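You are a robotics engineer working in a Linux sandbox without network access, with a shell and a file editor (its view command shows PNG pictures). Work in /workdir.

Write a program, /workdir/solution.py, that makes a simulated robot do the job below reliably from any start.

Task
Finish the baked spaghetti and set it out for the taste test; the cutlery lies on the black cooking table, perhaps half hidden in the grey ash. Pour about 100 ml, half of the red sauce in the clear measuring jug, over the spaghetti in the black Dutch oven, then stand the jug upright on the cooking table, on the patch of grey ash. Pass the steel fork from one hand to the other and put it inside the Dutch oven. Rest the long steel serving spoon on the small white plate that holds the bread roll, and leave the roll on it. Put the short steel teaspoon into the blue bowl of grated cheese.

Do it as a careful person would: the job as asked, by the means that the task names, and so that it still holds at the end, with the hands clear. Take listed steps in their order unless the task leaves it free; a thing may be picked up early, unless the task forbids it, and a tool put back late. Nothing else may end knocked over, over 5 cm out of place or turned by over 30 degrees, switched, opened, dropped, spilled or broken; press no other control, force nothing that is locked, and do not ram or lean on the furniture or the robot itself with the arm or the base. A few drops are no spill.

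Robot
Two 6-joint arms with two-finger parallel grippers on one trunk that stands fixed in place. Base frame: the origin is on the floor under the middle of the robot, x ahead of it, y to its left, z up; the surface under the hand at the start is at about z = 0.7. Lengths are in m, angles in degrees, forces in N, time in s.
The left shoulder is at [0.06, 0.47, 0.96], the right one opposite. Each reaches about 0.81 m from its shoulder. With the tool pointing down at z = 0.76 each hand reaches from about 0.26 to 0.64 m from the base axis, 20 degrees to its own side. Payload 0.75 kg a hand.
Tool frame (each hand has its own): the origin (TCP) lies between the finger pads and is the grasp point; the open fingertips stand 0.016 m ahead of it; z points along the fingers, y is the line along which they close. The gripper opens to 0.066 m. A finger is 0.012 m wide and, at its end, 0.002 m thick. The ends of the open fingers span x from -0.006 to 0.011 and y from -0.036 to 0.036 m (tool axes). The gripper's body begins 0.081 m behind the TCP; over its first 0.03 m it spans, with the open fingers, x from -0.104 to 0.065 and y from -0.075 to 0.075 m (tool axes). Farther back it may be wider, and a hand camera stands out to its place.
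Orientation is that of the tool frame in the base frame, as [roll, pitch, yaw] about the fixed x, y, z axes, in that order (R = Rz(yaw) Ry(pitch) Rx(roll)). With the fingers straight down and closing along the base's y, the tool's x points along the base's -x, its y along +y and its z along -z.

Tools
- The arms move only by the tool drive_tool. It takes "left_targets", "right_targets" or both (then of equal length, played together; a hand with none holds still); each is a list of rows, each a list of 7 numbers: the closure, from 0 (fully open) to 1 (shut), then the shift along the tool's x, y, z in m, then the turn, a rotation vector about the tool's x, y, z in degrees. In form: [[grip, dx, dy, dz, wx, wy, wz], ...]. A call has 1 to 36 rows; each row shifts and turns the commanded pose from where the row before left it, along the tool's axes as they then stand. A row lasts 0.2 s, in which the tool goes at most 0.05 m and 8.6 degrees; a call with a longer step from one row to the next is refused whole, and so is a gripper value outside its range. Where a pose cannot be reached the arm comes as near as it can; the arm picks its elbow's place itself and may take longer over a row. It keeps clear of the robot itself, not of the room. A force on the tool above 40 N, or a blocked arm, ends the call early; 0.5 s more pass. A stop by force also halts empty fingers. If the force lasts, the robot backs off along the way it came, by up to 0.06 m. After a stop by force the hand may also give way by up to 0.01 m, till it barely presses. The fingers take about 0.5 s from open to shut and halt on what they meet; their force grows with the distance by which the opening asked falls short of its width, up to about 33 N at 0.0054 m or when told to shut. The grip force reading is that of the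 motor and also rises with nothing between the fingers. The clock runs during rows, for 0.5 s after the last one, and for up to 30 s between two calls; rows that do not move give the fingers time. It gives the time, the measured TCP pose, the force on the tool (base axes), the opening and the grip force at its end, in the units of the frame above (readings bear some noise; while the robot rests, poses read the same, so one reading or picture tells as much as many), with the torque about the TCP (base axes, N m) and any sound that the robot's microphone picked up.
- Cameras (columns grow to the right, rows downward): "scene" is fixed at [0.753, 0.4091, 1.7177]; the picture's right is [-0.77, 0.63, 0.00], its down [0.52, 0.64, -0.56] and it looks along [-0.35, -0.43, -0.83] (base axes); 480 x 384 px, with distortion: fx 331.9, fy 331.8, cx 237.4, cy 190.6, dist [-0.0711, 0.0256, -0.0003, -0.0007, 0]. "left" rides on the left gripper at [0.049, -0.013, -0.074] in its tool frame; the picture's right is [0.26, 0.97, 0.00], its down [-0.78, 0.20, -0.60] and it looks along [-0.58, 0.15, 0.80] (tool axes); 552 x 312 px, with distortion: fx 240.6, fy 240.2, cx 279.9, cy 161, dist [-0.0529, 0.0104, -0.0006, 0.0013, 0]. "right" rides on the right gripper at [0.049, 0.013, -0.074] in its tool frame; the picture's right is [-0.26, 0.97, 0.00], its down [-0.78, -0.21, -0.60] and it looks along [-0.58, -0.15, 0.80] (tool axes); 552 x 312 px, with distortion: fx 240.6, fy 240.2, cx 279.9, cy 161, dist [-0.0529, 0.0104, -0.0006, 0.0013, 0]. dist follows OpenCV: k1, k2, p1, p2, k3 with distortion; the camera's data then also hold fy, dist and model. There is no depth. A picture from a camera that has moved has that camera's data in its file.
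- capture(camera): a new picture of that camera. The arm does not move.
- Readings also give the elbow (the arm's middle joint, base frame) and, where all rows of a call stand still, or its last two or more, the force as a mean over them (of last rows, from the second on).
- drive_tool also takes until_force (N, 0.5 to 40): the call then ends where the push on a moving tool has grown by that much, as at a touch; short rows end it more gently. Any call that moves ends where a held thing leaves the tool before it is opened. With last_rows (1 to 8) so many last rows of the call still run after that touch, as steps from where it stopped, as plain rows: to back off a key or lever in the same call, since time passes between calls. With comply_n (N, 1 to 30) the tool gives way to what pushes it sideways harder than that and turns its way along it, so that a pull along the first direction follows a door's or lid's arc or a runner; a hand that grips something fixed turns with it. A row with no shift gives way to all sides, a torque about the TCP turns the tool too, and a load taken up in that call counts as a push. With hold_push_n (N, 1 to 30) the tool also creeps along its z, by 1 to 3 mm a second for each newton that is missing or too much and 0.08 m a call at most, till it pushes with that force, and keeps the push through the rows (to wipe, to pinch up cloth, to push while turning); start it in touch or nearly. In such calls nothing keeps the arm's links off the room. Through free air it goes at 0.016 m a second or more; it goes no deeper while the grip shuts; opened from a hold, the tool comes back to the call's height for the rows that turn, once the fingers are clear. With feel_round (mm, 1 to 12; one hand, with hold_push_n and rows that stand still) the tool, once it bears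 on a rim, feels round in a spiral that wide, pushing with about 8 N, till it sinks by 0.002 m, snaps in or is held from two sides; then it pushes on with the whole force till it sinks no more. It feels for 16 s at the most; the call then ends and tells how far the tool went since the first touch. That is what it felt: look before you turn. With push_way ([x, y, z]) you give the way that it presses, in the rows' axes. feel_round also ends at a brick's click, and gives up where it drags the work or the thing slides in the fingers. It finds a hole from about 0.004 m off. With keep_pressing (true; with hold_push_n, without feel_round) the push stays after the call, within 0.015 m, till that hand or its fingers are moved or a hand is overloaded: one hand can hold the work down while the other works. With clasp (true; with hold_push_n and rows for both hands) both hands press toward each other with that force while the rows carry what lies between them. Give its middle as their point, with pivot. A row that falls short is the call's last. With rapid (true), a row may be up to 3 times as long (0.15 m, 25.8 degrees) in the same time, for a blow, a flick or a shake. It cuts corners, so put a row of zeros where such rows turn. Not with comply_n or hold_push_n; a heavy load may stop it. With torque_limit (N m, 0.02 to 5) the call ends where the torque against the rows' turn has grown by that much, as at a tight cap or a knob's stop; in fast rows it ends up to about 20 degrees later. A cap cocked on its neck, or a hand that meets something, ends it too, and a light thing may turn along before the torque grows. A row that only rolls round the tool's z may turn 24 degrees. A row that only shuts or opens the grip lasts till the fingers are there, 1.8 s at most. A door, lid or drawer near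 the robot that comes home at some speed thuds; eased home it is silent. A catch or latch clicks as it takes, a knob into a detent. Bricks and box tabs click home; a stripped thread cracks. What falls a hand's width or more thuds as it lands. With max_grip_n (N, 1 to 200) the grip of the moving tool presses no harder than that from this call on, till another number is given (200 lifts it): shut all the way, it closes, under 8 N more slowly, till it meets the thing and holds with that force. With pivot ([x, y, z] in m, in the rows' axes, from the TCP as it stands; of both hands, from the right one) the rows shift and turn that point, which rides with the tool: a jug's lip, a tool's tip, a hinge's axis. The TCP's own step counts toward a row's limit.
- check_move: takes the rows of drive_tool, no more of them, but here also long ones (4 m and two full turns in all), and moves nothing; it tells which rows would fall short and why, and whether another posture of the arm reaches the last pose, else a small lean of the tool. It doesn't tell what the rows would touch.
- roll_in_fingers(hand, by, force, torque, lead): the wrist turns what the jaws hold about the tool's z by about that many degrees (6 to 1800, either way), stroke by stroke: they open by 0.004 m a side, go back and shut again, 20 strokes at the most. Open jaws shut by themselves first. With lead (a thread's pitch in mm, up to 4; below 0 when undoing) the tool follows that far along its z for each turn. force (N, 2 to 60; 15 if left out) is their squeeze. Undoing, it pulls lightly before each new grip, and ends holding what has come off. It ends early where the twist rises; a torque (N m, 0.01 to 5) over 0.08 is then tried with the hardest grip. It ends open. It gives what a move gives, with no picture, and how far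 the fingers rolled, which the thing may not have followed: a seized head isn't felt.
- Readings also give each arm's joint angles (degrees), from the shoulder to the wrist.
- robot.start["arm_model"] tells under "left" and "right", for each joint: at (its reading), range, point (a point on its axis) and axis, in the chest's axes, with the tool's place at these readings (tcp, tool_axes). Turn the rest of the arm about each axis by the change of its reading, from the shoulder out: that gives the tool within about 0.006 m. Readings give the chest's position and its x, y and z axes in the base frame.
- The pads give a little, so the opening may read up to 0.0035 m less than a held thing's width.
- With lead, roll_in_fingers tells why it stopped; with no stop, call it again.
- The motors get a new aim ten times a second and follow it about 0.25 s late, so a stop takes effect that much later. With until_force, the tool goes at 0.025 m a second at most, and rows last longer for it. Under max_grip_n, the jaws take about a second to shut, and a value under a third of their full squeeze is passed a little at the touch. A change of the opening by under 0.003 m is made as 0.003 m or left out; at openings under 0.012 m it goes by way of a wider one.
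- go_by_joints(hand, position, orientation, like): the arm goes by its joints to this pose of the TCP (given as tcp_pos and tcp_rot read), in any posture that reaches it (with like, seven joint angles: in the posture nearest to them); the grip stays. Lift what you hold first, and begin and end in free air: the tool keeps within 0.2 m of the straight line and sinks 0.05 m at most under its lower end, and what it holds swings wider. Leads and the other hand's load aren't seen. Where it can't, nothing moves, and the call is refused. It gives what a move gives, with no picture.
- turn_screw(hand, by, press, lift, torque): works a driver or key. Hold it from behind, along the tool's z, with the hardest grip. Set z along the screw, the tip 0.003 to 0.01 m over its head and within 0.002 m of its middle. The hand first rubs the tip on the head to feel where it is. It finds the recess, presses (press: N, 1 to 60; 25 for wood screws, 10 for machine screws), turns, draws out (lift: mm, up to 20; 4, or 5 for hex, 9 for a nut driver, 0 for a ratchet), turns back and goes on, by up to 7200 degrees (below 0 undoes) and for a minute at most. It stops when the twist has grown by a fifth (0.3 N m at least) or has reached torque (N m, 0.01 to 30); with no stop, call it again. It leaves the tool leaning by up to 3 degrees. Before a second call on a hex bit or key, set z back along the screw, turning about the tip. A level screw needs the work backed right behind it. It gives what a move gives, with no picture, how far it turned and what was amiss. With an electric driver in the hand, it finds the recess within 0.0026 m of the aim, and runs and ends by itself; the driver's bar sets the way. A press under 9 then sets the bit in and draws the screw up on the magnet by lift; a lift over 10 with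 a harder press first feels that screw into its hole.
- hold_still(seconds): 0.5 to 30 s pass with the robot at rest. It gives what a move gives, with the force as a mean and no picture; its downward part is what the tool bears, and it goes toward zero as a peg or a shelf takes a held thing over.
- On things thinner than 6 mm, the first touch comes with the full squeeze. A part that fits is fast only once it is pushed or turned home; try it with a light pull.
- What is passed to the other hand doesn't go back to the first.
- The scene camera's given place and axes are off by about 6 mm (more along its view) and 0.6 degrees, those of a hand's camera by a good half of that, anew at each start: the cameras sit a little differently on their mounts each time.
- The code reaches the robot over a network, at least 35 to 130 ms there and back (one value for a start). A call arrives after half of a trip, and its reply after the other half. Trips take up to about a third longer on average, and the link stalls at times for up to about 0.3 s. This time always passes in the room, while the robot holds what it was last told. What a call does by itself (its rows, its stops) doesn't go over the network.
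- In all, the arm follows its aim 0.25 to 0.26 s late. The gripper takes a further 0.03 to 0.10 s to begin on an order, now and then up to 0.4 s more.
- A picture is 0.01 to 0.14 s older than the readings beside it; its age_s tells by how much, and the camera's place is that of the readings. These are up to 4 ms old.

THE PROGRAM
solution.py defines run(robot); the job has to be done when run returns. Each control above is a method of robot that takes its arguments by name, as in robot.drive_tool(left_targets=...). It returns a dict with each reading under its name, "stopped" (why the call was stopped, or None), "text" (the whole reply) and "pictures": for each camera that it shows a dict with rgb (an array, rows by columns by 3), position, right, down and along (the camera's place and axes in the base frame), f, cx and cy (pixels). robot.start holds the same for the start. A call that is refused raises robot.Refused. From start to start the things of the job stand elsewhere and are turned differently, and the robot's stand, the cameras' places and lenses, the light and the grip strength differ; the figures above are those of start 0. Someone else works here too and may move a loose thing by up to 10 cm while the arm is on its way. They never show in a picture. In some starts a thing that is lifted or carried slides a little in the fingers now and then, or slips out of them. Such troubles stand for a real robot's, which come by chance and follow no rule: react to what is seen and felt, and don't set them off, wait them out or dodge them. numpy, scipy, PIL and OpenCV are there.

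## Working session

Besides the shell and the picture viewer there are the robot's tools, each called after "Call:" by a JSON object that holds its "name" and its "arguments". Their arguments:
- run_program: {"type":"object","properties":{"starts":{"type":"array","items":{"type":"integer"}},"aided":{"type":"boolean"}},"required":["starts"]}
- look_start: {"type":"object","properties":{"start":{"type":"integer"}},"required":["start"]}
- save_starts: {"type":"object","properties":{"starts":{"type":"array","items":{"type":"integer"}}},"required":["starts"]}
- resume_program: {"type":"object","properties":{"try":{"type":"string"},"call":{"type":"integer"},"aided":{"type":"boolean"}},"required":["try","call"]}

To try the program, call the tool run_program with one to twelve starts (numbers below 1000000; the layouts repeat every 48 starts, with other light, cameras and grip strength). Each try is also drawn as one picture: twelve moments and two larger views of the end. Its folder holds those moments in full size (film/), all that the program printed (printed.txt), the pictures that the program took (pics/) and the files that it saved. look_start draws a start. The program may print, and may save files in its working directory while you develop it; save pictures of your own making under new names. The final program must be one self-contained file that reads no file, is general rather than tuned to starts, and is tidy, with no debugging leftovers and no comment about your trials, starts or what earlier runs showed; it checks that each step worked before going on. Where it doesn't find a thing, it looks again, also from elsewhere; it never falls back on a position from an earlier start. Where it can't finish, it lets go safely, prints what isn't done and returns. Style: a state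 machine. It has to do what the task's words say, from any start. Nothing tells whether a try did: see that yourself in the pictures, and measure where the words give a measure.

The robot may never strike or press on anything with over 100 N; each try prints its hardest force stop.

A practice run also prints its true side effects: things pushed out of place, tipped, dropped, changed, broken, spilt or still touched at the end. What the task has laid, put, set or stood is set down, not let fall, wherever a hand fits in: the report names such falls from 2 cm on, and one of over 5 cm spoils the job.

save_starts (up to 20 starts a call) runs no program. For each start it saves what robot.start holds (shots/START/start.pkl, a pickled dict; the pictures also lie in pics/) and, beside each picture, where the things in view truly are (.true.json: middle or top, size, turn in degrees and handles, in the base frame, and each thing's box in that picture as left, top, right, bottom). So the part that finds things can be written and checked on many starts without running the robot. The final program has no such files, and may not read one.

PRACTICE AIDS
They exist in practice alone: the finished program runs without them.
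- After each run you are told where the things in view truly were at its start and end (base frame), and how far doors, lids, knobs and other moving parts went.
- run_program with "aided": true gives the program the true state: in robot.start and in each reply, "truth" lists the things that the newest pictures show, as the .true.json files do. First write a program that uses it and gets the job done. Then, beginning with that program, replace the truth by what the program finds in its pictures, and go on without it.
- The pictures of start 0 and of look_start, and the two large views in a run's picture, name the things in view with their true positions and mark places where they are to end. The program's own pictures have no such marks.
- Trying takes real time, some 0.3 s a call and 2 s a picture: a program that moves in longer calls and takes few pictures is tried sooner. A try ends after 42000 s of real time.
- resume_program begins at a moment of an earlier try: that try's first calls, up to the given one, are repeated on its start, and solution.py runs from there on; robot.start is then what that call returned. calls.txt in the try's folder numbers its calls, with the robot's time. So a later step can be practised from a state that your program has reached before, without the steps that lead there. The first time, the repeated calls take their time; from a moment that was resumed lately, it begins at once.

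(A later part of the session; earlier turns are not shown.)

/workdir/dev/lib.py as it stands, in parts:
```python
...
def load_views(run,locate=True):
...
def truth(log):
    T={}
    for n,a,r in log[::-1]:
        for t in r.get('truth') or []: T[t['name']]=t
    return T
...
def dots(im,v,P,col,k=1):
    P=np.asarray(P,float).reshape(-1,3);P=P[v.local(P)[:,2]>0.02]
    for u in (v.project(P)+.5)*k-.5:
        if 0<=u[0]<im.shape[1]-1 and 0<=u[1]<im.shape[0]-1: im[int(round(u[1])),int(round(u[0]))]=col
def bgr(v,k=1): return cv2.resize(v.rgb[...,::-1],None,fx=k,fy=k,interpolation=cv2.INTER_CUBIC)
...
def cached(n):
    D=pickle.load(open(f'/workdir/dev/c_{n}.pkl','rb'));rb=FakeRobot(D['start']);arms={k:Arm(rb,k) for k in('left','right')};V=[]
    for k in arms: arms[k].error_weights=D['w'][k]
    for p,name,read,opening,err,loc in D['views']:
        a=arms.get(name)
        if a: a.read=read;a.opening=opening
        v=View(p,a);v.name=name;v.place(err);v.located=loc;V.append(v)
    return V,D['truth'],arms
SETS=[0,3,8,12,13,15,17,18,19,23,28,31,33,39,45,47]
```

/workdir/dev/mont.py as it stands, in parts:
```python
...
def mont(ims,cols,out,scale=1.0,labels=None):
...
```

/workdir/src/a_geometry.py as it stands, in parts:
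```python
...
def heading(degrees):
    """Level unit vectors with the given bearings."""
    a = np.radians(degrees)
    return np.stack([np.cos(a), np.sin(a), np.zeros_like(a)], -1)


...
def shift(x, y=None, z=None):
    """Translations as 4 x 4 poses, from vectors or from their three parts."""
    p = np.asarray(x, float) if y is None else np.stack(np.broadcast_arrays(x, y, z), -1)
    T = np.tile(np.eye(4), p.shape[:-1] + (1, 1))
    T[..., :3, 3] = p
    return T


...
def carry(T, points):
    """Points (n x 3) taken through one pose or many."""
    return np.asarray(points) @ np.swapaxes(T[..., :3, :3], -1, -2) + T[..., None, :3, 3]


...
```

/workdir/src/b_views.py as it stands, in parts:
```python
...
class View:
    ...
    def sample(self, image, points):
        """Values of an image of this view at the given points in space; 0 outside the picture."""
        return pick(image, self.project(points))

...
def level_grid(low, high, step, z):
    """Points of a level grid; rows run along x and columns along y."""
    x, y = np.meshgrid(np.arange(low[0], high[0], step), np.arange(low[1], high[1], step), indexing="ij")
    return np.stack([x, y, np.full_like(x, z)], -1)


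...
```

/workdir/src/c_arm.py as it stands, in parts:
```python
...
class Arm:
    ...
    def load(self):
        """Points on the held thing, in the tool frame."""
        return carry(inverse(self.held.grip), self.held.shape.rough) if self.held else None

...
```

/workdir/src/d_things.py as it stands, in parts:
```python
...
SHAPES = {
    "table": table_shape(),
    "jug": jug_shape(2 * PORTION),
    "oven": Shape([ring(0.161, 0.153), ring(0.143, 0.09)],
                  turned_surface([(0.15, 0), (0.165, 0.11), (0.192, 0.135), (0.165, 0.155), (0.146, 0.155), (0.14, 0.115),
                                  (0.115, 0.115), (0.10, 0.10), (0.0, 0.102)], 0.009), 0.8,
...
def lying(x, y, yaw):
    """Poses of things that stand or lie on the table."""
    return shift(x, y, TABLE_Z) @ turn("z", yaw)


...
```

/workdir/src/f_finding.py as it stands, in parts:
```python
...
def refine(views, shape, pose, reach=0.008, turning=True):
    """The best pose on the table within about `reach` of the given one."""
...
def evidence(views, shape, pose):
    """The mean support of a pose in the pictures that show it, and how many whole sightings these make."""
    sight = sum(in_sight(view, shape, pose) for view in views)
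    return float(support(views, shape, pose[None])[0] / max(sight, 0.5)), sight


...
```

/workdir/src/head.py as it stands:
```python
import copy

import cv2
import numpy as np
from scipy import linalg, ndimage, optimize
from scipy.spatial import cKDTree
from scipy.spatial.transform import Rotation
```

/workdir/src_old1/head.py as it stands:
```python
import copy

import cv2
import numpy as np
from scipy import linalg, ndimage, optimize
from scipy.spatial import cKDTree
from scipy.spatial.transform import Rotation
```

```bash
cd /workdir && cat dev/lib.py dev/rec.py dev/build.sh dev/t14.py dev/t16.py dev/exp2.py dev/exp5.py dev/quick.py dev/t27.py dev/mont.py dev/t24.py
```

```text
import sys,pickle,json,time,glob,os; sys.path.insert(0,'/workdir/dev')
for f in ['/workdir/src/head.py']+sorted(glob.glob('/workdir/src/[a-z]_*.py')): exec(compile(open(f).read(),f,'exec'))
from mont import mont
np.set_printoptions(precision=1,suppress=True,linewidth=220)
class FakeRobot:
    def __init__(s,start): s.start=start
def load_log(run):
    run=(glob.glob(f'/workdir/runs/{run}')+glob.glob(f'/workdir/runs/{run}*'))[0]
    return pickle.load(open(f'{run}/log.pkl','rb'))
def load_views(run,locate=True):
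    log=load_log(run);rb=FakeRobot(log[0][2])
    arms={n:Arm(rb,n) for n in('left','right')};V=[];M=TableMap(list(arms.values()))
    for k,(n,a,r) in enumerate(log):
        if 'left_tcp_pos' in r:
            for x in arms.values():x.note(r)
        for c,p in r.get('pictures',{}).items():
            if k==0 and c!='scene': continue
            v=View(p,arms.get(c));v.name=c;v.k=k;v.truth=r.get('truth')
            if locate and v.arm: M.add(v)
            V.append(v)
    return log,arms,V,M
def truth(log):
    T={}
    for n,a,r in log[::-1]:
        for t in r.get('truth') or []: T[t['name']]=t
    return T
def draw(im,v,P,col,k=1,closed=False,n=8):
    P=np.asarray(P,float)
    if closed:P=np.vstack([P,P[:1]])
    Q=np.vstack([np.linspace(a,b,n) for a,b in zip(P[:-1],P[1:])])
    Q=Q[v.local(Q)[:,2]>0.02]
    if len(Q)>1: cv2.polylines(im,[np.round(((v.project(Q)+0.5)*k-0.5)*16).astype(np.int32)],False,col,1,cv2.LINE_AA,4)
def dots(im,v,P,col,k=1):
    P=np.asarray(P,float).reshape(-1,3);P=P[v.local(P)[:,2]>0.02]
    for u in (v.project(P)+.5)*k-.5:
        if 0<=u[0]<im.shape[1]-1 and 0<=u[1]<im.shape[0]-1: im[int(round(u[1])),int(round(u[0]))]=col
def bgr(v,k=1): return cv2.resize(v.rgb[...,::-1],None,fx=k,fy=k,interpolation=cv2.INTER_CUBIC)
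def crop(im,v,P,k,size):
    u=((v.project(np.array([P]))[0]+.5)*k).astype(int);h=size//2
    p=cv2.copyMakeBorder(im,size,size,size,size,0);u=np.clip(u,-h,[im.shape[1]+h,im.shape[0]+h])+size
    return p[u[1]-h:u[1]+h,u[0]-h:u[0]+h].copy()
def cached(n):
    D=pickle.load(open(f'/workdir/dev/c_{n}.pkl','rb'));rb=FakeRobot(D['start']);arms={k:Arm(rb,k) for k in('left','right')};V=[]
    for k in arms: arms[k].error_weights=D['w'][k]
    for p,name,read,opening,err,loc in D['views']:
        a=arms.get(name)
        if a: a.read=read;a.opening=opening
        v=View(p,a);v.name=name;v.place(err);v.located=loc;V.append(v)
    return V,D['truth'],arms
SETS=[0,3,8,12,13,15,17,18,19,23,28,31,33,39,45,47]
import pickle,time
class Rec:
    def __init__(s,robot):
        s.r=robot;s.start=robot.start;s.Refused=robot.Refused;s.log=[('start',{},s.cl(robot.start))]
    def cl(s,r): return {k:(v if k!='pictures' else {c:dict(p) for c,p in v.items()}) for k,v in r.items()}
    def __getattr__(s,n):
        def f(**k):
            r=getattr(s.r,n)(**k); s.log.append((n,k,s.cl(r))); return r
        return f
    def save(s): pickle.dump(s.log,open('log.pkl','wb'))
np.set_printoptions(precision=1,suppress=True,linewidth=220)
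#!/bin/bash
cd /workdir
cat src/head.py src/[a-y]_*.py "$@" > solution.py
python3 -m py_compile solution.py && wc -l solution.py
from lib import *
NM={'jug':'measuring jug','oven':'dutch oven','plate':'bread plate','roll':'bread plate','bowl':'parmesan bowl'}
def jug_truth(T):
    j=T['measuring jug'];c=np.array(j['centre']);h=unit((np.array(j['handles'][0])-c)*[1,1,0]);ax=c-.015*h;return lying(ax[0],ax[1],bearing(h))
if __name__=='__main__':
  out={}
  for n in SETS:
    V,T,arms=cached(n);H=V[2:];s=f'{n:2d} ';t=time.time();out[n]={}
    for k in NM:
        P=find_by_colour(H,SHAPES[k],(.22,-.55),(.68,.45));c=np.array(T[NM[k]]['centre'])
        if k=='jug':
            P,m=find_handle(H,P);J=jug_truth(T);c=J[:3,3];s+=f'yaw {wrap(bearing(P[:3,0])-bearing(J[:3,0])):6.1f} m{m:.1f} '
        e=evidence(H,SHAPES[k],P);s+=f'{k} {(P[0,3]-c[0])*1e3:3.0f} {(P[1,3]-c[1])*1e3:3.0f} e{e[0]:.2f} n{e[1]:.0f}| ';out[n][k]=P
    print(s,round(time.time()-t,1))
  pickle.dump(out,open('dev/round.pkl','wb'))
from lib import *
RD=pickle.load(open('dev/round.pkl','rb'))
def cut_truth(T,k,n):
    t=T[k];off=np.mean([RD[n][a][:2,3]-np.array(T[b]['centre'][:2]) for a,b in(('plate','bread plate'),('bowl','parmesan bowl'))],0)
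    return lying(t['centre'][0]+off[0],t['centre'][1]+off[1],t['yaw'])
if __name__=='__main__':
  out={};ims=[]
  for n in SETS:
    V,T,arms=cached(n);H=[v for v in V[2:] if v.located];t=time.time();s=f'{n:2d} ';out[n]={}
    tb=find_by_colour(H,SHAPES['table'],(.17,.30),(.36,.52));sp=T['cooking table coal spot']['top'];s+=f"tb {(tb[0,3]-sp[0])*1e3:.0f} {(tb[1,3]-sp[1])*1e3:.0f} {bearing(tb[:3,0]):4.1f} e{evidence(H,SHAPES['table'],tb)[0]:.2f}";out[n]['table']=tb
    cl=[h for k in ('plate','bowl','jug') for h in hulls(Thing(k,RD[n][k]))]
    for k in CUTLERY:
        W=[v.without(cl,tb) for v in H];E=EdgeStack(W,(tb[0,3],-.03),(tb[0,3]+.39,tb[1,3]))
        sh=SHAPES[k];C=E.candidates(sh,5);C=np.array([refine(W,sh,c,.003) for c in C]);e=np.array([evidence(W,sh,c)[0] for c in C]);G=cut_truth(T,k,n)
        d,a=apart(C,G);ok=(d<.012)&(a<8);b=e.argmax();G=refine(W,sh,G,.008);out[n][k]=C[b] if ok[b] else G
        s+=f"| {k[-5:]} {'ok ' if ok[b] else 'BAD'} {evidence(W,sh,G)[0]:.2f} {np.flatnonzero(ok)[:1]} vs {e[~ok].max():.2f} {(out[n][k][:2,3]-cut_truth(T,k,n)[:2,3])@G[:2,0]*1e3:3.0f}"
        cl+=hulls(Thing(k,out[n][k]))
    print(s,round(time.time()-t,1))
  pickle.dump(out,open('dev/cut.pkl','wb'))
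np.set_printoptions(precision=1,suppress=True,linewidth=220)
def run(robot):
    robot=Rec(robot)
    try: survey(robot)
    finally: robot.save()
def survey(robot):
    L,R=arms=[Arm(robot,n) for n in('left','right')];room=Room(arms);M=TableMap(arms)
    for a in arms:
        T=a.read;a.take_command();pass
    def go(a,T):
        p=room.route(a,T)
        if p is None: return False
        a.follow(p);return True
    def snap(a): return View(robot.capture(camera=a.name)['pictures'][a.name],a)
    def look(a,pts,dist,slants,earlier,worth=1.0):
        t=time.time()
        for T in room.outlooks(a,pts,dist,slants,earlier,worth)[:30]:
            if go(a,T):
                t1=time.time();e=difference(T,a.pose)
                v=snap(a);t2=time.time();ok=M.add(v,not M.views);print(a.name[0],ok,end=" ");earlier.append(v);return v
        print('no view')
    park=lambda a: shift(.28,a.shoulder[1]*1.0,1.12)@turn('y',180)
    print(go(R,park(R)),go(L,park(L)))
    scene=View(robot.capture(camera='scene')['pictures']['scene'])
    zone=level_grid((.24,.04),(.66,.44),.04,.705).reshape(-1,3);E=[]
    for i in range(6):
        look(L,zone,.36 if i<3 else .3,(0,12,24),E)
    T={t['name']:t for t in robot.start['truth']};c=np.array(T['measuring jug']['centre'])*[1,1,0];sp=np.array(T['cooking table coal spot']['top'])
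    jug=np.vstack([c+heading(np.arange(0,360,30))*r+UP*z for r,z in((.105,.83),(.1,.76),(.05,.73))]+[sp+heading(np.arange(0,360,60))*.06])
    E=[]
    for i in range(2): look(L,jug,.3,(0,15,30),E)
    go(L,park(L))
    for i in range(3): look(R,jug,.3,(0,15,30,45),E)
    c=np.array(T['dutch oven']['centre'])*[1,1,0];E=[]
    for i in range(2): look(R,c+heading(np.arange(0,360,15))*.15+UP*.85,.33,(0,15,30),E)

def pour_path(centre,b,tilts,low=.885):
    spin=turn('z',b+180)@turn('y',-np.asarray(tilts,float))@shift(.0715,0,-.145)
    drop=carry(spin,SHAPES['jug'].surface[::7])[...,2].min(-1)
    return shift(centre[0],centre[1],low-drop)@spin
def exp(robot):
    SHAPES['oven'].surface=np.vstack([SHAPES['oven'].surface,ring(.19,.14,150),ring(.18,.12,150)])
    W=quick(robot);R=W.right;J=W.things['jug'];off=J.centre-jpose(jtruth(robot))[:3,3];print(off*1e3)
    W.room.floor=.705;O=W.things['oven']
    strad=lambda z: [shift(.0775,0,z)@turn('x',180)@turn('z',f) for f in(90,-90)]
    rim=lambda a,d: [turn('z',s*a)@shift(.0585,0,.145)@turn('y',5)@turn('x',180)@turn('z',f)@shift(0,0,d) for s in(1,-1) for f in(90,-90)]
    tests=[('strad',strad(.108),.063),('rim30',rim(30,.025),.036),('rim50',rim(50,.025),.036),('rim80',rim(80,.025),.036)]
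    for name,Gs,op in tests:
        J.pose=shift(off)@jpose(jtruth(robot));best=None;tree=W.room.obstacles(R,('jug',))
        for G in Gs:
            T=J.pose@G;c=W.room.clearance(R,np.array([T,T@shift(0,0,-.06),raised(T,.2)]),tree,op).min()
            if c<.002: continue
            load=carry(inverse(G),J.shape.surface[::9])
            for b in range(0,360,15):
                P=pour_path(O.centre,b,np.arange(0,84,4))@G;q=R.joints(P)
                if np.abs(np.diff(q,axis=0)).max()>15 or W.room.clearance(R,P,tree,.04,load).min()<.015: continue
                s=min(R.leeway(q).min(),15)-np.abs(q[0]-R.joints(T)).max()/30
                if best is None or s>best[0]: best=(s,G,b,load,c)
        if best is None: print(name,'infeasible');continue
        _,G,b,load,c=best;R.set_opening(op)
        W.go(R,J.pose@G@shift(0,0,-.07))
        P=shift(off)@jpose(jtruth(robot))
        if apart(P,J.pose)[0]>.005: print('moved');J.pose=P;W.go(R,J.pose@G@shift(0,0,-.07))
        v=W.snap(R);P=refine([v],J.shape,J.pose,.004);d=difference(J.pose,P);J.pose=P
        T=J.pose@G;R.settle(T@shift(0,0,-.07));R.follow(line(R.pose,T),.4);e=R.settle(T);W.snap(R)
        R.set_opening(0);w=R.opening;t0=jtruth(robot);W.snap(R);U=raised(T,.03);R.follow(line(R.pose,U),.4,False);R.load=load;J.held=R
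        def rel():
            t=jtruth(robot);P=R.pose@inverse(G);c=carry(inverse(P),[np.array(t['centre'])+off])[0]-[.015,0,.0725]
            return f"[{t['tilt']} vs {np.degrees(np.arccos(P[2,2])):.0f} c{np.round(c*1e3)} w{R.opening}]"
        s=f"{name} c{c*1e3:.0f} b{b} d{d[:2]*1e3} w{w} t0 {t0['tilt']} {rel()}"
        P=pour_path(O.centre,b,np.arange(0,57,2))@G
        W.go(R,P[0],True,.6);s+=rel();R.follow(P[:15],.4);W.snap(R);R.follow(P[14:],.4);R.wait(3);W.snap(R);s+=rel();R.follow(P[::-1],.4);W.snap(R);s+=rel()
        print(s)
        W.go(R,U,True,.6);R.follow(line(R.pose,T),.2,False);R.set_opening(op);R.load=J.held=None;R.follow(line(R.pose,T@shift(0,0,-.07)),.3)
np.set_printoptions(precision=1,suppress=True,linewidth=220)
def run(robot):
    robot=Rec(robot)
    try: exp(robot)
    finally: robot.save()
def quick(robot):
    W=Workplace(robot);L,R=W.arms
    for a in W.arms: a.take_command()
    W.park(R);W.park(L)
    zone=level_grid((.24,-.02),(.64,.40),.04,.705).reshape(-1,3)
    for i in range(3): W.look(L,zone,.36,(0,12,24),W.views)
    W.park(L);n=len(W.views)
    zone=level_grid((.24,-.12),(.56,.22),.04,.72).reshape(-1,3)
    for i in range(3): W.look(R,zone,.36,(0,15,30),W.views[n:])
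    zone=level_grid((.28,-.5),(.62,-.15),.04,.82).reshape(-1,3)
    W.look(R,zone,.33,(0,15,30))
    for k in ('jug','oven','plate','roll','bowl'): W.things[k]=Thing(k,find_by_colour(W.views,SHAPES[k],(.22,-.55),(.68,.45)))
    J=W.things['jug'];J.pose,m=find_handle(W.views,J.pose);print('jug',J.centre*1e3,bearing(J.pose[:3,0]),m)
    W.table=find_by_colour(W.views,SHAPES['table'],(.17,.30),(.36,.52));W.room.wall=W.table[0,3]+.39;W.room.floor=.725
    return W
def jtruth(robot):
    for cam in ('scene','right','left'):
        t=[t for t in robot.capture(camera=cam)['truth'] if t['name']=='measuring jug']
        if t: return t[0]
def jpose(t):
    c=np.array(t['centre']);h=unit((np.array(t['handles'][0])-c)*[1,1,0]);ax=c-.015*h;return lying(ax[0],ax[1],bearing(h))
from lib import *
import cProfile,pstats
log=load_log('011_start12');rb=FakeRobot(log[0][2]);L,R=arms=[Arm(rb,n) for n in('left','right')];room=Room(arms)
R.read=shift(0.28,-.47,1.12)@turn('y',180)
zone=level_grid((.24,-.02),(.64,.40),.04,.705).reshape(-1,3)
def f():
    P=room.outlooks(L,zone,.36,(0,12,24));print(len(P));print(room.route(L,P[0]) is not None)
cProfile.run('f()','/tmp/p');pstats.Stats('/tmp/p').sort_stats('cumtime').print_stats(10)
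print({k:len(s.rough) for k,s in SHAPES.items()})
import sys,cv2,numpy as np,os
def mont(ims,cols,out,scale=1.0,labels=None):
    H=max(i.shape[0] for i in ims);W=max(i.shape[1] for i in ims)
    rows=(len(ims)+cols-1)//cols
    M=np.zeros((int(H*scale)*rows,int(W*scale)*cols,3),np.uint8)
    for k,im in enumerate(ims):
        if im.ndim==2: im=cv2.cvtColor(im,cv2.COLOR_GRAY2BGR)
        im=cv2.resize(im,(int(im.shape[1]*scale),int(im.shape[0]*scale)),interpolation=cv2.INTER_CUBIC if scale>=1 else cv2.INTER_AREA)
        if labels: cv2.putText(im,str(labels[k]),(3,14),0,0.5,(0,255,255),1)
        r,c=divmod(k,cols); y,x=r*int(H*scale),c*int(W*scale)
        M[y:y+im.shape[0],x:x+im.shape[1]]=im
    cv2.imwrite(out,M)
if __name__=='__main__':
    cols=int(sys.argv[1]);sc=float(sys.argv[2]);fs=sys.argv[3:]
    mont([cv2.imread(f) for f in fs],cols,'/workdir/dev/v.png',sc,[os.path.basename(f)[:-4] for f in fs])
from lib import *
log,arms,V,M=load_views('011_start12')
V={v.k:v for v in V if v.name=='right'}
G=shift(.0775,0,.108)@turn('x',180)@turn('z',-90)
g=Gauge(G,200);vs=[V[k] for k in (32,38,41,44)]
for v in vs: v.place(v.basis@arms['right'].error_weights)
t=time.time();print(g.fit(vs),g.state[:3]*1e3,np.degrees(g.state[3:8]),g.volume,time.time()-t)
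ims=[];s0=g.state
for v in vs:
    g.state=s0;f=g.fit([v],4);print(f,g.state[:3]*1e3,np.degrees(g.state[3:8]),g.volume)
    im=bgr(v,3);c,_=g.outline(v,g.state);px=lambda c:(v.to_pixels(np.c_[c,np.ones(len(c))])+.5)*3-.5
    for u in px(g.border(v,g.state,3)): cv2.circle(im,tuple(np.round(u).astype(int)),1,(255,255,0),-1)
    cv2.polylines(im,[np.round(px(resampled(np.vstack([c,c[:1]]),.01)[0])*16).astype(np.int32)],True,(0,255,0),1,cv2.LINE_AA,4)
    J=v.true_tool@g.jug_in_hand();dots(im,v,carry(J,SHAPES['jug'].outline),(0,255,255),3)
    ims.append(im[:700,:1100])
mont(ims,2,'dev/v.png',.75);print([round(Gauge.tilt_for(x),1) for x in (250,200,150,100,50)])
```

View /workdir/start0/pics/000_scene.png

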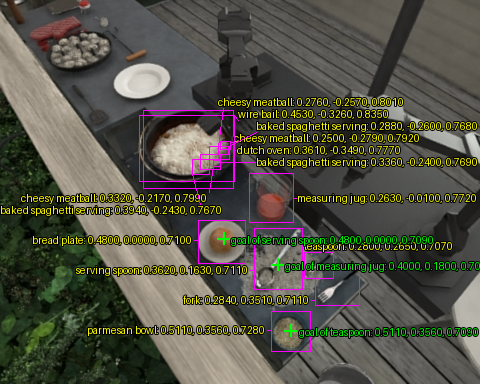

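```bash
cd /workdir && sed -i 's/P,m=find_handle(H,P)/P,m=find_handle(H,SHAPES[k],P)/' dev/t14.py && python3 dev/t14.py && python3 dev/t16.py && python3 dev/t24.py
```

```text
 0 yaw    0.2 m4.1 jug  -3  -1 e0.60 n6| oven -11   5 e0.68 n2| plate  -4   2 e1.50 n5| roll  -8   5 e0.77 n4| bowl  -7   0 e0.76 n7|  3.6
 3 yaw   -0.2 m5.0 jug   0  -0 e0.73 n8| oven   7   2 e0.56 n3| plate  -1  -1 e1.51 n6| roll  -2  -3 e0.68 n6| bowl   2  -4 e0.84 n8|  3.4
 8 yaw   -0.5 m4.9 jug   2  -1 e0.64 n6| oven  -8  -4 e0.77 n2| plate   1  -1 e1.62 n5| roll  -2  -3 e0.64 n4| bowl   3  -1 e0.80 n7|  3.2
12 yaw   -0.3 m4.1 jug  -3  -3 e0.69 n6| oven   0   1 e0.67 n3| plate  -4  -4 e1.46 n5| roll  -0  -5 e0.74 n4| bowl  -1  -5 e0.85 n7|  3.3
13 yaw    0.5 m5.3 jug  -4   0 e0.58 n7| oven   6   3 e0.67 n3| plate  -3   1 e1.64 n6| roll  -4  -0 e0.80 n5| bowl  -3   1 e1.08 n7|  3.2
15 yaw   -0.4 m1.6 jug   7  -1 e0.61 n5| oven  -0   0 e0.72 n2| plate   6   2 e1.50 n6| roll   5  -0 e0.73 n5| bowl   5   2 e0.83 n8|  3.1
17 yaw    0.1 m5.5 jug   3   2 e0.65 n7| oven   5   0 e0.69 n2| plate   2   2 e1.54 n6| roll   1   2 e0.69 n5| bowl   2  -0 e0.76 n7|  3.1
18 yaw    0.0 m7.0 jug  -3   0 e0.60 n6| oven -10  -2 e0.70 n3| plate  -3  -1 e1.37 n5| roll  -1   1 e0.61 n6| bowl  -1  -0 e0.76 n10|  3.1
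19 yaw    0.6 m4.8 jug  -4   2 e0.56 n8| oven  -0  -5 e0.78 n2| plate  -5   3 e1.62 n6| roll  -6   2 e0.79 n6| bowl  -5  -1 e1.02 n6|  3.0
23 yaw    0.4 m2.7 jug  -9   1 e0.73 n5| oven  -7  -8 e0.63 n4| plate  -9   2 e1.36 n6| roll  -9   4 e0.64 n6| bowl  -7   4 e0.86 n7|  2.9
28 yaw    0.2 m5.1 jug   0   1 e0.71 n5| oven  -3   8 e0.90 n2| plate  -0   0 e1.58 n4| roll   3  -1 e0.67 n4| bowl  -1  -2 e0.82 n6|  2.8
31 yaw   -0.2 m4.1 jug   2  -4 e0.56 n7| oven -113 542 e0.17 n5| plate   1  -5 e1.46 n5| roll  -1  -5 e0.61 n6| bowl   5  -5 e0.93 n6|  3.0
33 yaw   -0.8 m4.6 jug  -5   5 e0.58 n7| oven -88 503 e0.18 n5| plate  -6   6 e1.52 n5| roll  -9   7 e0.76 n4| bowl -10   3 e0.87 n6|  3.2
39 yaw   -0.9 m5.4 jug   0  -0 e0.75 n6| oven   2  -8 e0.74 n3| plate  -1   0 e1.59 n5| roll  -3   1 e0.72 n4| bowl   0   0 e0.97 n7|  3.0
45 yaw   -0.4 m4.6 jug  -9   4 e0.59 n8| oven  -2   5 e0.66 n3| plate -12   2 e1.32 n6| roll -12   1 e0.74 n5| bowl -12  -2 e0.74 n8|  2.9
47 yaw    0.0 m6.0 jug  -0   3 e0.71 n5| oven  -7   7 e0.66 n3| plate  -3   3 e1.60 n5| roll  -2   3 e0.70 n5| bowl  -3   2 e1.00 n8|  2.9
 0 tb -206 230  0.4 e0.83| spoon ok  0.93 [0] vs 0.38   2| fork ok  0.70 [0] vs 0.46   0| spoon ok  0.65 [0] vs 0.38  -1 4.9
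 3 tb -196 228 -0.4 e0.94| spoon ok  1.04 [0] vs 0.44   1| fork ok  0.60 [0] vs 0.47   1| spoon ok  0.69 [0] vs 0.45   2 5.0
 8 tb -197 230 -0.1 e0.72| spoon ok  0.64 [0] vs 0.41   3| fork ok  0.75 [0] vs 0.57   1| spoon ok  0.78 [0] vs 0.40  -1 4.5
12 tb -201 226 -0.3 e0.94| spoon ok  0.91 [0] vs 0.48   2| fork ok  0.46 [0] vs 0.38   1| spoon ok  0.58 [0] vs 0.35  -0 4.9
13 tb -204 230  0.2 e0.79| spoon ok  0.59 [0] vs 0.50   4| fork ok  0.88 [0] vs 0.61   2| spoon ok  0.67 [0] vs 0.44  -0 5.1
15 tb -196 231  0.3 e0.82| spoon ok  0.96 [0] vs 0.38   2| fork ok  0.58 [0] vs 0.41  -2| spoon ok  0.38 [0] vs 0.27   1 4.2
17 tb -197 231  0.1 e0.84| spoon ok  0.59 [0] vs 0.35   3| fork ok  0.41 [0] vs 0.35   1| spoon ok  0.70 [0] vs 0.38  -0 4.8
18 tb -200 230 -0.4 e0.92| spoon ok  1.00 [0] vs 0.42   1| fork ok  0.69 [0] vs 0.44   1| spoon ok  0.65 [0] vs 0.37   1 4.8
19 tb -204 230  0.1 e0.80| spoon ok  0.70 [0] vs 0.34   1| fork ok  0.54 [0] vs 0.42   1| spoon ok  0.42 [0] vs 0.34   1 5.1
23 tb -210 234  0.0 e0.92| spoon ok  0.77 [0] vs 0.38   1| fork ok  0.75 [0] vs 0.44   0| spoon ok  0.42 [0] vs 0.26  -2 5.0
28 tb -199 230 -0.2 e0.97| spoon ok  0.72 [0] vs 0.36   1| fork ok  0.72 [0] vs 0.44   0| spoon ok  0.29 [0] vs 0.20  -1 4.4
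31 tb -200 228 -0.5 e0.84| spoon ok  0.86 [0] vs 0.44   1| fork ok  0.88 [0] vs 0.51  -0| spoon ok  0.58 [0] vs 0.40   1 4.6
33 tb -209 226  0.7 e0.83| spoon ok  0.82 [0] vs 0.35   2| fork ok  0.31 [0] vs 0.30   4| spoon ok  0.74 [0] vs 0.41  -0 4.8
39 tb -201 230 -0.0 e1.03| spoon ok  0.98 [0] vs 0.45   1| fork ok  0.84 [0] vs 0.54  -0| spoon ok  0.59 [0] vs 0.37  -1 5.1
45 tb -207 229 -0.3 e0.98| spoon ok  1.02 [0] vs 0.39   2| fork ok  0.71 [0] vs 0.56  -1| spoon ok  0.49 [0] vs 0.25   1 4.7
47 tb -202 230  0.2 e0.99| spoon ok  0.92 [0] vs 0.39   2| fork ok  0.69 [0] vs 0.57  -0| spoon ok  0.48 [0] vs 0.31  -1 5.1
[72, 308, 372, 220] [ 9.  -1.9 -0.5] [-1.8 -4.7 -0.2 -0.6  3.6] 201.15328021157399 1.2054078578948975
[232] [ 6.8 -2.6 -0.2] [-1.9 -4.7 -0.2 -0.5  1.2] 217.31689174476236
[324] [ 8.9 -5.2  4.1] [-3.5 -4.8 -0.2 -0.5  3.5] 216.5398649579114
[344] [ 9.1 -1.7 -0.9] [-1.7 -4.8 -0.2 -0.6  3.5] 199.7476295753993
[268] [ 7.2 -2.2 -0.3] [-1.8 -3.5 -0.2 -0.5  0.2] 182.606450788709
[69.3, 72.3, 75.4, 78.9, 83.1]
```

```bash
cd /workdir && cat > dev/t28.py <<'E'
from lib import *
RD=pickle.load(open('dev/round.pkl','rb'));CU=pickle.load(open('dev/cut.pkl','rb'))
ims=[]
for n in SETS[:12]:
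    V,T,arms=cached(n);H=[v for v in V[2:] if v.located];tb=CU[n]['table']
    g=level_grid(tb[:2,3]+(-.02,-.56),tb[:2,3]+(.41,.02),.0012,.704)
    S=np.array([np.where(v.sample(v.open_view,g)[...,None]>.99,v.sample(v.rgb,g).astype(float),np.nan) for v in H])
    m=np.nan_to_num(np.nanmedian(S,0)).astype(np.uint8)[::-1,::-1,::-1].copy();ims.append(m)
mont(ims,4,'dev/v.png',.9,SETS)
E
python3 dev/t28.py 2>/dev/null
```

```text
(no output)
```

View /workdir/dev/v.png

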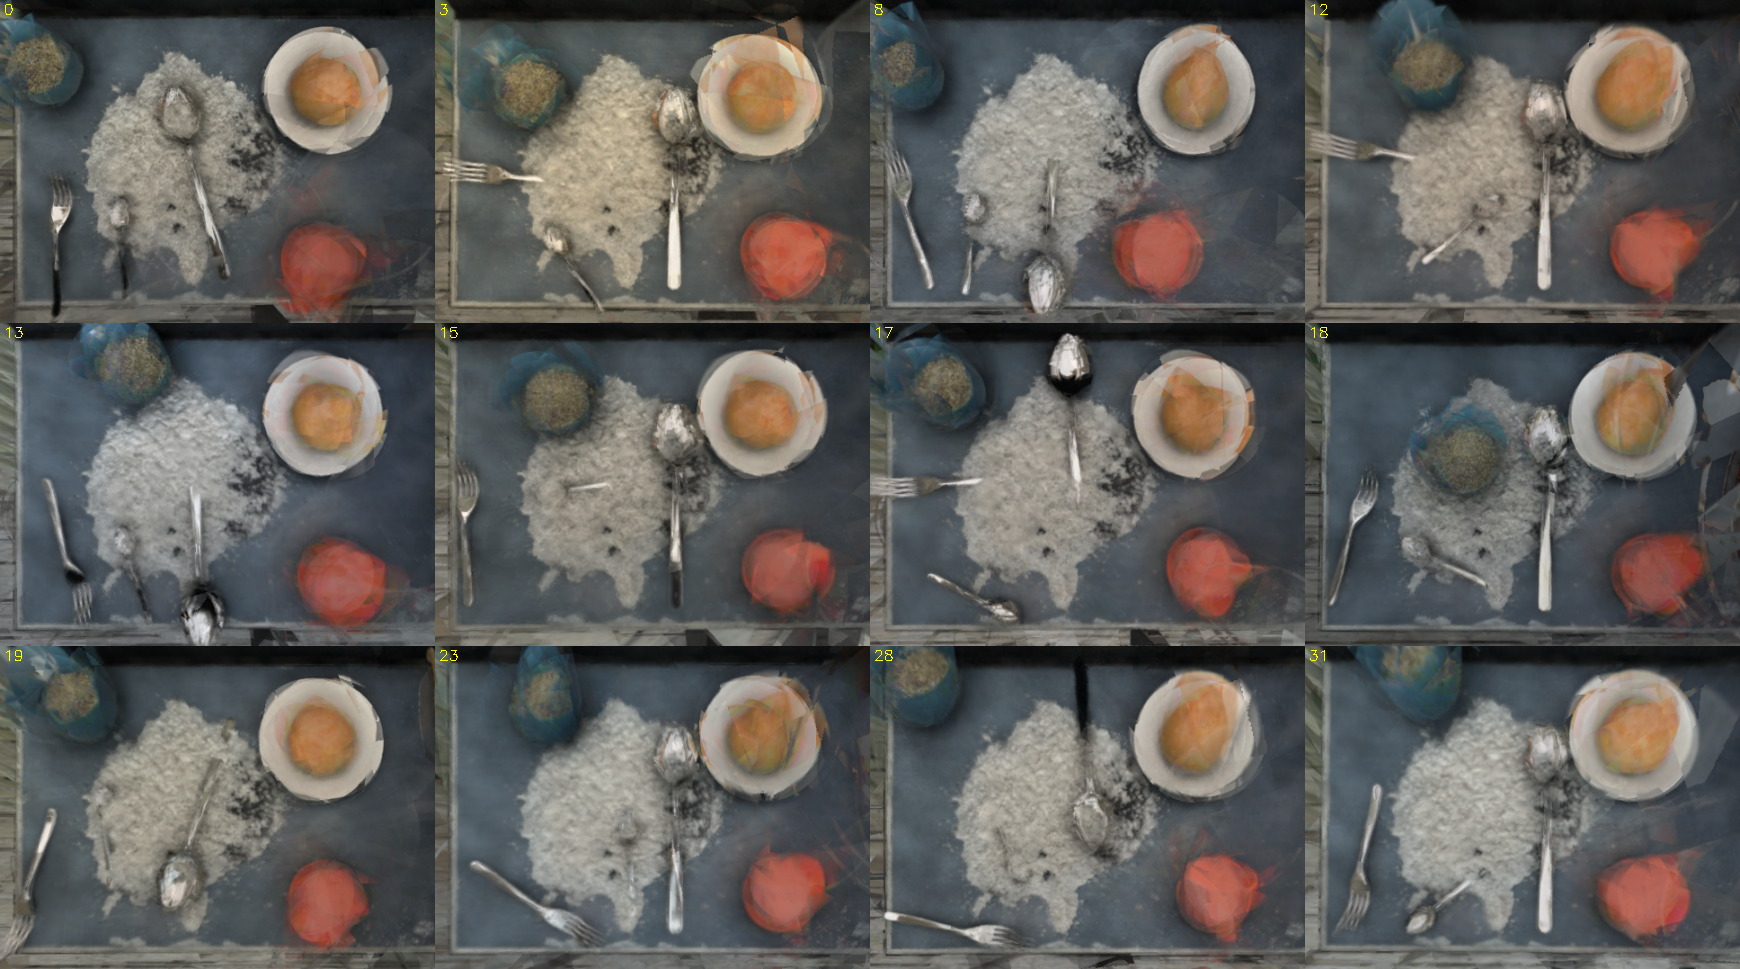

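```bash
cd /workdir && cat > dev/t29.py <<'E'
from lib import *
log,arms,V,M=load_views('011_start12')
T=truth(log);c=T['dutch oven']['centre'];P=lying(c[0],c[1],0)
V={v.k:v for v in V if v.name=='right'};ims=[]
for k in (32,38,41,44):
    v=V[k];p=refine([v],SHAPES['oven'],P,.02,False);print(k,v.located,evidence([v],SHAPES['oven'],p),(p-P)[:2,3]*1e3,[round(evidence([v],SHAPES['oven'],refine([v],SHAPES['oven'],P@shift(d),.02,False))[0],2) for d in .08*heading(np.arange(0,360,90))])
    im=bgr(v,1);dots(im,v,carry(p,SHAPES['oven'].outline),(0,255,0),1);ims.append(im)
mont(ims,2,'dev/v.png',1.2)
E
python3 dev/t29.py
```

```text
32 True (0.0, np.float32(0.0)) [0. 0.] [0.0, 0.0, 0.0, 0.0]
38 True (0.23362595395898492, np.float32(0.27630538)) [17.9 20.7] [0.17, 0.18, 0.1, 0.15]
41 True (0.06361812301764756, np.float32(0.16455697)) [-1.6 -5.9] [0.04, 0.04, 0.03, -0.04]
44 True (0.4190486567770396, np.float32(0.42800632)) [-19.5  10.5] [0.38, 0.22, 0.2, 0.12]
```

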